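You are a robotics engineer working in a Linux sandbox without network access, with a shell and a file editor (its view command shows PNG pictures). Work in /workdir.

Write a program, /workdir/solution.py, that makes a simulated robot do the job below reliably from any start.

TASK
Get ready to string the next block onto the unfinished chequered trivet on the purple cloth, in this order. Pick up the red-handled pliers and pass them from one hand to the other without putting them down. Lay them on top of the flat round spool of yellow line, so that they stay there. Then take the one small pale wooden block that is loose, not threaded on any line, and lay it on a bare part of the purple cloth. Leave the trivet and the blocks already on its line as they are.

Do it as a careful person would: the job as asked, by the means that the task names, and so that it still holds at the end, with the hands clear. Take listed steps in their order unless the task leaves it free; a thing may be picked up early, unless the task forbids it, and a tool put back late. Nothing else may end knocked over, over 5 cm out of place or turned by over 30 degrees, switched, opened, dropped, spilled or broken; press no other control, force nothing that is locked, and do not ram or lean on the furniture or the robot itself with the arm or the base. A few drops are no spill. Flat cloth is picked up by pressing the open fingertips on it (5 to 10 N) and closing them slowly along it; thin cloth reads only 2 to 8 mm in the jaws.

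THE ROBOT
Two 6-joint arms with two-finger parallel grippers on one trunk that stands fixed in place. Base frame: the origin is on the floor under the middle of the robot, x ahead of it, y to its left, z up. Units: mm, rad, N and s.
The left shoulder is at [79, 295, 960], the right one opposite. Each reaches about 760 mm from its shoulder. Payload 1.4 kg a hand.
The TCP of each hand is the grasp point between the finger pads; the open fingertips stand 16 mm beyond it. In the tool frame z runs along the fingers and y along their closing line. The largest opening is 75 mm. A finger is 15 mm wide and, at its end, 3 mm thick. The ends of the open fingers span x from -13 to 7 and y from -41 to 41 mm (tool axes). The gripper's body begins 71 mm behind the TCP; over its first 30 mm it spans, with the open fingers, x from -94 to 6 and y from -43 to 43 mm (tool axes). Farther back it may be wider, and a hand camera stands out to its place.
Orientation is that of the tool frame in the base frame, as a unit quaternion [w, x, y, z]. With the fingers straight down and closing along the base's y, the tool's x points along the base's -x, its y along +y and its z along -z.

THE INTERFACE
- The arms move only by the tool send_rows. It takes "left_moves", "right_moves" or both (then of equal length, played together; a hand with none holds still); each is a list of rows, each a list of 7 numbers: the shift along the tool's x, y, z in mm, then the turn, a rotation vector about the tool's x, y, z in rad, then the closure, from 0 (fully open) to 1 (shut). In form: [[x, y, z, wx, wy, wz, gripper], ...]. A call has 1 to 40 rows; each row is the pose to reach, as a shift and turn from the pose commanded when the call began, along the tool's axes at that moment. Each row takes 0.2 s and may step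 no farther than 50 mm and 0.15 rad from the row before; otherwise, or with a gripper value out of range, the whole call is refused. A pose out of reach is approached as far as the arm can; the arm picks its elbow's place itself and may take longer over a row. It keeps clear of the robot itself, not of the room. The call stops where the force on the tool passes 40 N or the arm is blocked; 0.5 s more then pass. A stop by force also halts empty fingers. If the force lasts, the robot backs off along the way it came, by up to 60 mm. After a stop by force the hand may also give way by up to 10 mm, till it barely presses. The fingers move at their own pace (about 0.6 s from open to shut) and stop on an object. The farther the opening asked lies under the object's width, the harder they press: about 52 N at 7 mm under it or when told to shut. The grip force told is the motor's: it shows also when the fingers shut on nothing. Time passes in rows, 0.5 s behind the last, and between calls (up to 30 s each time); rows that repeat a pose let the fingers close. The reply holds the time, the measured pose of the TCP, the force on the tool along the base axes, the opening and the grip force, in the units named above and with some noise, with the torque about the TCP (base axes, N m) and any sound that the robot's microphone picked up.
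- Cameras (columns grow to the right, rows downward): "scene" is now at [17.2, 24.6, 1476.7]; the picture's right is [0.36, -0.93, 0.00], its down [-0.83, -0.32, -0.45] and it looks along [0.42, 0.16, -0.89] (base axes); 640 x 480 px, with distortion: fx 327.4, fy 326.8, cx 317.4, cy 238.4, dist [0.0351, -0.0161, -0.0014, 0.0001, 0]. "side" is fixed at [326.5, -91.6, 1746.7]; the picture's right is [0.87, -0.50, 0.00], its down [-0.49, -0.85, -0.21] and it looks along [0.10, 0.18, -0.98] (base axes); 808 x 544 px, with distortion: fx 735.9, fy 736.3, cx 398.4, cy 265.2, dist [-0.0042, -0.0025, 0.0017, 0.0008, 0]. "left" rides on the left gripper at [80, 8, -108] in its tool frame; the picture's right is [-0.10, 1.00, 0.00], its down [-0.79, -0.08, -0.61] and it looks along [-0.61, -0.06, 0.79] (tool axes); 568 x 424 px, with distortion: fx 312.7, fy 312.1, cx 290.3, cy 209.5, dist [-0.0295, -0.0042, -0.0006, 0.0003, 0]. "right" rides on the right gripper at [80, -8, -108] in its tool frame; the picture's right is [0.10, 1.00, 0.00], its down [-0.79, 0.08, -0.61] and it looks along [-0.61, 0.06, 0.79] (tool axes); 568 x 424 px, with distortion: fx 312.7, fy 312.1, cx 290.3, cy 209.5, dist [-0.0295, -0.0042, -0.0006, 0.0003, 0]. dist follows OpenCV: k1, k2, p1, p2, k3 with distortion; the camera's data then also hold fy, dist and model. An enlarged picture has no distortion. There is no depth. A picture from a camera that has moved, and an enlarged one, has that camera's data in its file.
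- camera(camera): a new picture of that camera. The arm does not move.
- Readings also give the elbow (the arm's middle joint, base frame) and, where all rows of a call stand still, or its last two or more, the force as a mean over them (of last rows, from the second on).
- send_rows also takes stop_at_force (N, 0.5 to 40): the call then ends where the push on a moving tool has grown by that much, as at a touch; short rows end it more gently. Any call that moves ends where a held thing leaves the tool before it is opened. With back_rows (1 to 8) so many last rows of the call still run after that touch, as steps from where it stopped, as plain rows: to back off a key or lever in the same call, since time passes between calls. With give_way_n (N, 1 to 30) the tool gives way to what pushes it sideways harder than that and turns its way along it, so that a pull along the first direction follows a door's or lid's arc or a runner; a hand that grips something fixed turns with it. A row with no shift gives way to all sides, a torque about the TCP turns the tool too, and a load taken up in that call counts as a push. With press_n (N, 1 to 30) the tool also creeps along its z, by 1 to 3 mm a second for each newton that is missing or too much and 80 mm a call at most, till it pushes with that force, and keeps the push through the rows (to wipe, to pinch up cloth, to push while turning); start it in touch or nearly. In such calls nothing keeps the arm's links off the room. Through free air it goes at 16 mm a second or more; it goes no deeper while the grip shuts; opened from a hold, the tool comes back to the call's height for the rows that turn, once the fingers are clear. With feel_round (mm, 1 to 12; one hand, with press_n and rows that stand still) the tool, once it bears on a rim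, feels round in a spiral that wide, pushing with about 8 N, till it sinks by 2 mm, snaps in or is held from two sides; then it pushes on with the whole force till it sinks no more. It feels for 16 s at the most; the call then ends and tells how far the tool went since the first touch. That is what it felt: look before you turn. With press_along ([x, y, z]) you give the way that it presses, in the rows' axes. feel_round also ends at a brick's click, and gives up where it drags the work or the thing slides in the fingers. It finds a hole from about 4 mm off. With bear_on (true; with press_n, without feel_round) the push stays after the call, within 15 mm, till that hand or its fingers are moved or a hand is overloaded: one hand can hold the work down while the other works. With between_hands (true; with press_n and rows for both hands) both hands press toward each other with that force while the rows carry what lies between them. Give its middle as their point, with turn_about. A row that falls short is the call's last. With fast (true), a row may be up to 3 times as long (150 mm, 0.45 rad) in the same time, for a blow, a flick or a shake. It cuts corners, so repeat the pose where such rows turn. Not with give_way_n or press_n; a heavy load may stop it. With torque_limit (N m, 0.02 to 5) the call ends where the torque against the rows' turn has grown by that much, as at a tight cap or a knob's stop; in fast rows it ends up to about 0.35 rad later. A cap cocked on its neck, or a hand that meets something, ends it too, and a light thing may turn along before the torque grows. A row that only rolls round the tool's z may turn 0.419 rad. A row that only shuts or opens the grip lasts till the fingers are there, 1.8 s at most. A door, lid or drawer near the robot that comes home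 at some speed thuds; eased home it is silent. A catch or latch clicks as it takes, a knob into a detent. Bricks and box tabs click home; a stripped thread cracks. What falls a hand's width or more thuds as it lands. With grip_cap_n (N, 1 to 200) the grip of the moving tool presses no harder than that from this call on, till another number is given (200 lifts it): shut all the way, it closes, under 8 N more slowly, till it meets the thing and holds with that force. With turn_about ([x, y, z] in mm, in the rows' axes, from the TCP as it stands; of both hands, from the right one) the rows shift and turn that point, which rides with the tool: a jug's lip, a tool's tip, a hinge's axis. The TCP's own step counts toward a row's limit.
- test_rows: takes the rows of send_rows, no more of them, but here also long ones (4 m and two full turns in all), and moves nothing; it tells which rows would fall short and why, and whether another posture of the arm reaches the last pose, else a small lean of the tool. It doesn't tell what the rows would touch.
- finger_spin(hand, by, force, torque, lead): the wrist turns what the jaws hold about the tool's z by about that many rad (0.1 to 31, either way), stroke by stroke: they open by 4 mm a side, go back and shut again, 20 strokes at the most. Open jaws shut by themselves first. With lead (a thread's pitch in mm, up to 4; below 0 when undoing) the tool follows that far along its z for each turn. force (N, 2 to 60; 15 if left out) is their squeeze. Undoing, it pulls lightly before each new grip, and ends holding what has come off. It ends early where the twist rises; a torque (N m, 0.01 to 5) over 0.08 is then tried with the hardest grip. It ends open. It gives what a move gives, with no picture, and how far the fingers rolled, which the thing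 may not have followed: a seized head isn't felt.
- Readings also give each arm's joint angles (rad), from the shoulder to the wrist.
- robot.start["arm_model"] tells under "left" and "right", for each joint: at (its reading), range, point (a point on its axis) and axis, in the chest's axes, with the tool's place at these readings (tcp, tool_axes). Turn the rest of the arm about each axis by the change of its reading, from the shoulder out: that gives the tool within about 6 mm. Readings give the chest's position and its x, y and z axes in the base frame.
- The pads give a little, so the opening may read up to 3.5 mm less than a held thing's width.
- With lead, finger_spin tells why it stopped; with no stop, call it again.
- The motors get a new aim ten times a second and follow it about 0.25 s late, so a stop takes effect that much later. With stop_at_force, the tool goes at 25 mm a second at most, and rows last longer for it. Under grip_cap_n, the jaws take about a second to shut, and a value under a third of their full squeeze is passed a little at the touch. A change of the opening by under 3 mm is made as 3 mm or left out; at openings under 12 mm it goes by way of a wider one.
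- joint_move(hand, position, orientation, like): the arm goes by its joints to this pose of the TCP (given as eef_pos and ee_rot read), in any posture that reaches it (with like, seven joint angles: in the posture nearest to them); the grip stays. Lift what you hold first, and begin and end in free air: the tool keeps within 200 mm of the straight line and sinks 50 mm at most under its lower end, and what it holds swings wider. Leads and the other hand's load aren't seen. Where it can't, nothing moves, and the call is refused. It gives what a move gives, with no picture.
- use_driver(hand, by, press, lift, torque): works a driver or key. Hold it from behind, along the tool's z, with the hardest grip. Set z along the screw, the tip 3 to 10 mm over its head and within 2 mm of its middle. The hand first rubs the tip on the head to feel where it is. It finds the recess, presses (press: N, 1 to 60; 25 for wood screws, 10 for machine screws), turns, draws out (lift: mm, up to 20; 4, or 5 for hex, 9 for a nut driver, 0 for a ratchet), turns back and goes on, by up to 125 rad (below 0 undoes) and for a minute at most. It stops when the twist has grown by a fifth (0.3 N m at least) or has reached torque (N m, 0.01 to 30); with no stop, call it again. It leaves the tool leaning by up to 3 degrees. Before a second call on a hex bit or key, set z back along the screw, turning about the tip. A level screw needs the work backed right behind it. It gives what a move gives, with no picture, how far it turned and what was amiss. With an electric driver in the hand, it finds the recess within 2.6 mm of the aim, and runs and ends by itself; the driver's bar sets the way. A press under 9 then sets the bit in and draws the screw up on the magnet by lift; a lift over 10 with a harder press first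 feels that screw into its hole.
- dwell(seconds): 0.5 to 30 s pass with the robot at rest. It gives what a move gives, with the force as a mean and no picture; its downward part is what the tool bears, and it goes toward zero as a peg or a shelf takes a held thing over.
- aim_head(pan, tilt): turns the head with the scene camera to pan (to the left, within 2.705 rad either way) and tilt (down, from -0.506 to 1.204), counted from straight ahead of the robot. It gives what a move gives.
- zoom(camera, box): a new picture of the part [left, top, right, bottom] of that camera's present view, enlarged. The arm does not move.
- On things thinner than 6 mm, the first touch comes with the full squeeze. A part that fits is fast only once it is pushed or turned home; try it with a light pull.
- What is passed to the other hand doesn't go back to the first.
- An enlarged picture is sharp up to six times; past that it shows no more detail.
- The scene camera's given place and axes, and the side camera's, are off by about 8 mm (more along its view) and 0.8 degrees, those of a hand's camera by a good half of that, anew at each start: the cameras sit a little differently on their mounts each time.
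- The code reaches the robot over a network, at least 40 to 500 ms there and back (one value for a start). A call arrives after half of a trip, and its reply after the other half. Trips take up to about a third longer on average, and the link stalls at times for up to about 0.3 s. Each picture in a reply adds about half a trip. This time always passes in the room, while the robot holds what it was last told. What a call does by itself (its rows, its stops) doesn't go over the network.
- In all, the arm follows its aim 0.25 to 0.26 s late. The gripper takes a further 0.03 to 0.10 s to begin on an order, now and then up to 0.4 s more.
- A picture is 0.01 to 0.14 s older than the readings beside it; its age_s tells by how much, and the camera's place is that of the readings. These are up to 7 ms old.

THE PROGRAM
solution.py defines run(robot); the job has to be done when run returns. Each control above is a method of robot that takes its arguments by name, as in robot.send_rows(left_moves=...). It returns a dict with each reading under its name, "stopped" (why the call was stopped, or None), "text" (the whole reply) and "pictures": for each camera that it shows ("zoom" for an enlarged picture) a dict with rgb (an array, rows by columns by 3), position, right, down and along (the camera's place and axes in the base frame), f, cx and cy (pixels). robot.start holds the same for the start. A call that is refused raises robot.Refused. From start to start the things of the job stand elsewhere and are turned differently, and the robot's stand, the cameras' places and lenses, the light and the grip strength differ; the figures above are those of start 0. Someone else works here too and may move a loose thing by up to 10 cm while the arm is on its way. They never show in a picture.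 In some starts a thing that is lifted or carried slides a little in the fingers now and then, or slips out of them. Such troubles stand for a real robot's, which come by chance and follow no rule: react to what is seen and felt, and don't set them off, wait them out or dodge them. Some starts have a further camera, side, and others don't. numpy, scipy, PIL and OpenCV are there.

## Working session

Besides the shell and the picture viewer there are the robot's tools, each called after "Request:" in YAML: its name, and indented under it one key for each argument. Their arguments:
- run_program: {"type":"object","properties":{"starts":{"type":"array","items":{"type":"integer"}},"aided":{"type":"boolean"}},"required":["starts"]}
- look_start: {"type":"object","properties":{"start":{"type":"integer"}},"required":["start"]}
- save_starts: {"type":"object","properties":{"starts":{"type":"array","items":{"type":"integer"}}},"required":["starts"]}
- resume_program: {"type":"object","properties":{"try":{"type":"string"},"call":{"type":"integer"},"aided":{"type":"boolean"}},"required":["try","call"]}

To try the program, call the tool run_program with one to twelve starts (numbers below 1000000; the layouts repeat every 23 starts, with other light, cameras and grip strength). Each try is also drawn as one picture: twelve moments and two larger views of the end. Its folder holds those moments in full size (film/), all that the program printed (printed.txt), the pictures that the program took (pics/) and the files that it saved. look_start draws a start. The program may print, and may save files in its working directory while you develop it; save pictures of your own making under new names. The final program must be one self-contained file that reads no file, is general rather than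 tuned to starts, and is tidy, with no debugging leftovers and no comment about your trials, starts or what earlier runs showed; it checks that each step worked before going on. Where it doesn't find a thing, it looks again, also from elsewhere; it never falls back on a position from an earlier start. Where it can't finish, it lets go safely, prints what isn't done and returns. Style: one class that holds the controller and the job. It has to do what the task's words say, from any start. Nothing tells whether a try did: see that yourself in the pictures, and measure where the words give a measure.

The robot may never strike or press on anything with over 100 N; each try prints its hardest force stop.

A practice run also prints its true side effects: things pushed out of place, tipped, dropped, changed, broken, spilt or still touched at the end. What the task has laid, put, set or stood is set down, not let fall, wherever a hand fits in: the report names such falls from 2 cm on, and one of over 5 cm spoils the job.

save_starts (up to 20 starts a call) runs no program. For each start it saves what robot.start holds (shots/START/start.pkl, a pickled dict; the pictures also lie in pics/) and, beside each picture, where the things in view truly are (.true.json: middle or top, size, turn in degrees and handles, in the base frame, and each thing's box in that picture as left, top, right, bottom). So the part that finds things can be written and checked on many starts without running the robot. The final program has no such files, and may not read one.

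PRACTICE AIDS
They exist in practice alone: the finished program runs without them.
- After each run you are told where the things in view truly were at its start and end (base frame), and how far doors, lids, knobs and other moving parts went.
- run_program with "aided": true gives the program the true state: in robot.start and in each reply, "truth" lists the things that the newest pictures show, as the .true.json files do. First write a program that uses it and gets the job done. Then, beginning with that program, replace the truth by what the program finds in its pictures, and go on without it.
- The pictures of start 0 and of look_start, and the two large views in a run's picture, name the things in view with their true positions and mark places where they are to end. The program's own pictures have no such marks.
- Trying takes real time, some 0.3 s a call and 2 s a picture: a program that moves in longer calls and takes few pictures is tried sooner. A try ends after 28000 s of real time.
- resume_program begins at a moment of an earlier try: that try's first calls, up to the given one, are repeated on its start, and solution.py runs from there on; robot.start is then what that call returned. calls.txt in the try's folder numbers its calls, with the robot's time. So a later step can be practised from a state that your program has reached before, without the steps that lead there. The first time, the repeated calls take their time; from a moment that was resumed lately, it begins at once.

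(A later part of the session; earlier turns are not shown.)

Request:
run_program:
  starts: [177,184,185]
  aided: true

```text
start 177: the program ran to its end; ended at 383 s after 126 calls; force stops 0; side effects: none; picture: runs/039_start177/film.png
truly, at the start (base frame, mm): pliers middle [310.0, 410.0, 768.0], turned 150.0 degrees; line spool middle [502.0, -62.0, 771.0], turned 21.0 degrees; pale wooden block middle [617.0, 16.0, 764.0], turned -38.0 degrees; microfibre cloth middle [491.0, 216.0, 761.0], its own corners [[456.0, 336.0, 762.0], [381.0, 153.0, 762.0], [527.0, 93.0, 762.0], [601.0, 282.0, 762.0]], 100% lying open; block pair middle [427.0, 191.0, 767.0], turned to -0.1 degrees (shut 0.0, open 16.0); block pair middle [434.0, 216.0, 767.0], turned to -0.1 degrees (shut 0.0, open 16.0); outer strung block middle [446.0, 160.0, 766.0], turned -3.0 degrees; block pair middle [442.0, 241.0, 767.0], turned to -1.5 degrees (shut 0.0, open 16.0); inner strung block middle [452.0, 186.0, 766.0], turned -17.0 degrees; block pair middle [459.0, 208.0, 766.0], turned to -0.1 degrees (shut 0.0, open 16.0); working line middle [424.0, 116.0, 762.0]; block pair middle [449.0, 265.0, 767.0], turned to 0.0 degrees (shut 0.0, open 16.0); spool line middle [442.0, -70.0, 764.0]; block pair middle [466.0, 233.0, 766.0], turned to -0.8 degrees (shut 0.0, open 16.0); block pair middle [476.0, 176.0, 766.0], turned to -0.1 degrees (shut 0.0, open 16.0); block pair middle [484.0, 201.0, 766.0], turned to -0.1 degrees (shut 0.0, open 16.0)
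truly, at the end (base frame, mm): pliers middle [492.0, -54.0, 790.0], turned 11.0 degrees; line spool middle [502.0, -62.0, 771.0], turned 21.0 degrees; pale wooden block middle [504.0, 127.0, 767.0], turned -32.0 degrees; microfibre cloth middle [493.0, 215.0, 761.0], its own corners [[456.0, 336.0, 762.0], [386.0, 151.0, 762.0], [531.0, 94.0, 762.0], [601.0, 282.0, 762.0]], 100% lying open; spool line middle [442.0, -70.0, 764.0]
truly, parts that move: block pair turns from 0 (shut) to 16 (open) degrees: -0.1 at the start, -0.1 to -0.1 on the way, -0.1 at the end; block pair turns from 0 (shut) to 16 (open) degrees: -0.1 at the start, -0.1 to -0 on the way, -0 at the end; block pair turns from 0 (shut) to 16 (open) degrees: -1.5 at the start, -1.5 to -1.5 on the way, -1.5 at the end; block pair turns from 0 (shut) to 16 (open) degrees: -0.1 at the start, -0.1 to -0 on the way, -0 at the end; block pair turns from 0 (shut) to 16 (open) degrees: 0 at the start, 0 to 0.1 on the way, 0.1 at the end; block pair turns from 0 (shut) to 16 (open) degrees: -0.8 at the start, -0.8 to -0.8 on the way, -0.8 at the end; block pair turns from 0 (shut) to 16 (open) degrees: -0.1 at the start, -0.1 to -0.1 on the way, -0.1 at the end; block pair turns from 0 (shut) to 16 (open) degrees: -0.1 at the start, -0.1 to -0.1 on the way, -0.1 at the end

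start 184: the program ran to its end; ended at 590 s after 205 calls; force stops 0; side effects: none; picture: runs/039_start184/film.png
truly, at the start (base frame, mm): pliers middle [269.0, 356.0, 768.0], turned -23.0 degrees; line spool middle [496.0, -91.0, 771.0], turned -9.0 degrees; pale wooden block middle [641.0, 28.0, 764.0], turned -134.0 degrees; microfibre cloth middle [491.0, 216.0, 761.0], its own corners [[456.0, 336.0, 762.0], [381.0, 153.0, 762.0], [527.0, 93.0, 762.0], [601.0, 282.0, 762.0]], 100% lying open; block pair middle [427.0, 191.0, 767.0], turned to -0.1 degrees (shut 0.0, open 16.0); block pair middle [434.0, 216.0, 767.0], turned to -0.1 degrees (shut 0.0, open 16.0); outer strung block middle [446.0, 160.0, 766.0], turned -3.0 degrees; working line middle [424.0, 116.0, 762.0]; inner strung block middle [452.0, 186.0, 766.0], turned -17.0 degrees; block pair middle [442.0, 241.0, 767.0], turned to -1.5 degrees (shut 0.0, open 16.0); block pair middle [459.0, 208.0, 766.0], turned to -0.1 degrees (shut 0.0, open 16.0); block pair middle [476.0, 176.0, 766.0], turned to -0.1 degrees (shut 0.0, open 16.0); spool line middle [440.0, -67.0, 764.0]; block pair middle [466.0, 233.0, 766.0], turned to -0.8 degrees (shut 0.0, open 16.0); block pair middle [484.0, 201.0, 766.0], turned to -0.1 degrees (shut 0.0, open 16.0); block pair middle [449.0, 265.0, 767.0], turned to 0.0 degrees (shut 0.0, open 16.0)
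truly, at the end (base frame, mm): pliers middle [486.0, -87.0, 790.0], turned 19.0 degrees; line spool middle [496.0, -91.0, 771.0], turned -9.0 degrees; pale wooden block middle [502.0, 126.0, 767.0], turned 178.0 degrees; microfibre cloth middle [491.0, 216.0, 761.0], its own corners [[456.0, 336.0, 762.0], [381.0, 153.0, 762.0], [527.0, 93.0, 762.0], [601.0, 282.0, 762.0]], 100% lying open; spool line middle [440.0, -67.0, 764.0]; block pair middle [457.0, 290.0, 767.0], turned to 0.1 degrees (shut 0.0, open 16.0); rubber stamp middle [682.0, -308.0, 797.0], turned -135.0 degrees; block pair middle [449.0, 265.0, 767.0], turned to 0.1 degrees (shut 0.0, open 16.0)
truly, parts that move: block pair turns from 0 (shut) to 16 (open) degrees: -0.1 at the start, -0.1 to -0.1 on the way, -0.1 at the end; block pair turns from 0 (shut) to 16 (open) degrees: -0.1 at the start, -0.1 to -0.1 on the way, -0.1 at the end; block pair turns from 0 (shut) to 16 (open) degrees: -1.5 at the start, -1.5 to -1.5 on the way, -1.5 at the end; block pair turns from 0 (shut) to 16 (open) degrees: -0.1 at the start, -0.1 to -0 on the way, -0 at the end; block pair turns from 0 (shut) to 16 (open) degrees: -0.1 at the start, -0.1 to -0 on the way, -0 at the end; block pair turns from 0 (shut) to 16 (open) degrees: -0.8 at the start, -0.8 to -0.8 on the way, -0.8 at the end; block pair turns from 0 (shut) to 16 (open) degrees: -0.1 at the start, -0.1 to -0 on the way, -0 at the end; block pair turns from 0 (shut) to 16 (open) degrees: 0 at the start, 0 to 0.1 on the way, 0.1 at the end

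start 185: the program ran to its end; ended at 493 s after 196 calls; force stops 0; side effects: none; picture: runs/039_start185/film.png
truly, at the start (base frame, mm): pliers middle [231.0, 412.0, 768.0], turned 50.0 degrees; line spool middle [483.0, -91.0, 771.0], turned -12.0 degrees; pale wooden block middle [610.0, 89.0, 764.0], turned 79.0 degrees; microfibre cloth middle [491.0, 216.0, 761.0], its own corners [[456.0, 336.0, 762.0], [381.0, 153.0, 762.0], [527.0, 93.0, 762.0], [601.0, 282.0, 762.0]], 100% lying open; block pair middle [427.0, 191.0, 767.0], turned to -0.1 degrees (shut 0.0, open 16.0); block pair middle [434.0, 216.0, 767.0], turned to -0.1 degrees (shut 0.0, open 16.0); block pair middle [442.0, 241.0, 767.0], turned to -1.5 degrees (shut 0.0, open 16.0); inner strung block middle [452.0, 186.0, 766.0], turned -17.0 degrees; outer strung block middle [446.0, 160.0, 766.0], turned -3.0 degrees; block pair middle [459.0, 208.0, 766.0], turned to -0.1 degrees (shut 0.0, open 16.0); block pair middle [449.0, 265.0, 767.0], turned to 0.0 degrees (shut 0.0, open 16.0); block pair middle [466.0, 233.0, 766.0], turned to -0.8 degrees (shut 0.0, open 16.0); working line middle [424.0, 116.0, 762.0]; block pair middle [457.0, 290.0, 767.0], turned to 0.1 degrees (shut 0.0, open 16.0); block pair middle [476.0, 176.0, 766.0], turned to -0.1 degrees (shut 0.0, open 16.0); block pair middle [474.0, 258.0, 766.0], turned to 0.0 degrees (shut 0.0, open 16.0)
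truly, at the end (base frame, mm): pliers middle [475.0, -84.0, 790.0], turned 12.0 degrees; line spool middle [484.0, -91.0, 771.0], turned -12.0 degrees; pale wooden block middle [499.0, 127.0, 767.0], turned 69.0 degrees; microfibre cloth middle [491.0, 216.0, 761.0], its own corners [[456.0, 336.0, 762.0], [381.0, 153.0, 762.0], [527.0, 94.0, 762.0], [601.0, 282.0, 762.0]], 100% lying open; spool line middle [429.0, -64.0, 764.0]; rubber stamp middle [682.0, -307.0, 797.0], turned -135.0 degrees
truly, parts that move: block pair turns from 0 (shut) to 16 (open) degrees: -0.1 at the start, -0.1 to -0.1 on the way, -0.1 at the end; block pair turns from 0 (shut) to 16 (open) degrees: -0.1 at the start, -0.1 to -0.1 on the way, -0.1 at the end; block pair turns from 0 (shut) to 16 (open) degrees: -1.5 at the start, -1.5 to -1.5 on the way, -1.5 at the end; block pair turns from 0 (shut) to 16 (open) degrees: -0.1 at the start, -0.1 to -0 on the way, -0 at the end; block pair turns from 0 (shut) to 16 (open) degrees: 0 at the start, 0 to 0 on the way, 0 at the end; block pair turns from 0 (shut) to 16 (open) degrees: -0.8 at the start, -0.8 to -0.8 on the way, -0.8 at the end; block pair turns from 0 (shut) to 16 (open) degrees: 0.1 at the start, 0.1 to 0.1 on the way, 0.1 at the end; block pair turns from 0 (shut) to 16 (open) degrees: -0.1 at the start, -0.1 to -0 on the way, -0 at the end
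```

```bash
cd /workdir && cp dev/job_v032.py solution.py; for r in 177 184 185; do echo == $r; grep -E "PLAN|LOOSENED|ODD|> (let_go|pick_up|pull|put_down)|< (close_in|put_down|pick_up|pull)|= (travel|line|descend|locate)|laying.*inf|END" runs/039_start$r/dbg.txt | sed -E "s/  +/ /g; s/\[ /[/g; s/'//g; s/( [0-9.-]+\/[0-9.]+){3,}/ ../g; s/ z \[[^]]*\]//; s/ x\[[^]]*\]//g" | cut -c1-70 | tr '\n' ';'; echo; done
```

```text
== 177
 0.0 PLAN 310.0 (giver, 30); 18.2 > pick_up left pliers pliers_grasp 200; 65.1 < pick_up True; 74.6 ODD False stopped in row 1 (left hand): the held thing left the ; 77.4 LOOSENED left 0.0; 91.3 > pick_up left pliers pliers_grasp 200; 142.4 < pick_up True; 216.7 < close_in [-22.9 -1. 10.6] z(-179,14) ..; 222.3 > put_down right spool; 277.7 < put_down [511.3 -65.1 797.8] z(-171,180); 288.6 > pick_up left block block_grasp 25; 338.8 < pick_up True; 338.8 > put_down left cloth; 367.3 < put_down [522.8 124.4 764.1] z(144,179); 380.7 > let_go; 380.7 END cpu 134 {pliers: np.True_, block: np.True_};
== 184
 0.0 PLAN 269.0 (stall, 0); 17.2 > pick_up left pliers pliers_grasp 200; 42.8 = descend left False; 82.5 < pick_up True; 82.5 > let_go; 82.5 > put_down left table; 116.3 < put_down [463.1 456.7 768.1] z(162,178); 129.7 > pick_up left pliers pliers_grasp 200; 180.5 < pick_up True; 252.9 < close_in [-21.9 -1.2 14.9] z(-178,21) ..; 258.3 > let_go; 258.3 > put_down right table; 326.6 < put_down [373.7 -18.8 773. ] z(91,178); 334.2 > pick_up right pliers pliers_grasp 200; 379.9 < pick_up True; 379.9 > put_down right spool; 412.8 < put_down [490.4 -99.5 792.5] z(-77,178); 423.0 > pick_up left block block_grasp 25; 466.3 < pick_up True; 466.3 > let_go; 466.3 > put_down left table; 498.5 < put_down [462.2 450.4 764.4] z(-155,180); 510.5 > pick_up left block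 block_grasp 25; 548.4 < pick_up True; 548.4 > put_down left cloth; 576.7 < put_down [497.4 122.7 767. ] z(-14,179); 588.1 > let_go; 588.1 END cpu 223 {pliers: np.True_, block: np.True_};
== 185
 0.0 PLAN 231.0 (stall, 0); 16.9 > pick_up left pliers pliers_grasp 200; 48.1 < pick_up True; 48.1 > let_go; 48.1 > put_down left table; 83.8 < put_down [467.4 442.9 771.6] z(166,179); 91.9 > pick_up left pliers pliers_grasp 200; 132.3 < pick_up True; 195.0 < close_in [-22.6 -0. 14.7] z(-178,21) ..; 200.2 > let_go; 200.2 > put_down right table; 257.7 < put_down [378.7 -20.5 773.3] z(22,179); 265.3 > pick_up right pliers pliers_grasp 200; 307.2 < pick_up True; 307.2 > put_down right spool; 332.0 < put_down [464.8 -94.2 792.9] z(-13,179); 341.6 > pick_up left block block_grasp 25; 382.4 < pick_up True; 382.4 > let_go; 382.4 > put_down left table; 412.4 < put_down [461.9 449.6 762.9] z(39,180); 421.2 > pick_up left block block_grasp 25; 455.6 < pick_up True; 455.6 > put_down left cloth; 482.2 < put_down [499.6 120.1 764.9] z(89,180); 492.5 > let_go; 492.5 END cpu 179 {pliers: np.True_, block: np.True_};
```

```bash
cd /workdir && cp dev/job.py dev/job_v040.py && cp dev/job.py solution.py && python3 -c "import ast;ast.parse(open('solution.py').read())" && wc -l solution.py && ls runs | tail -5
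```

```text
1651 solution.py
038_start181
038_start188
039_start177
039_start184
039_start185
```

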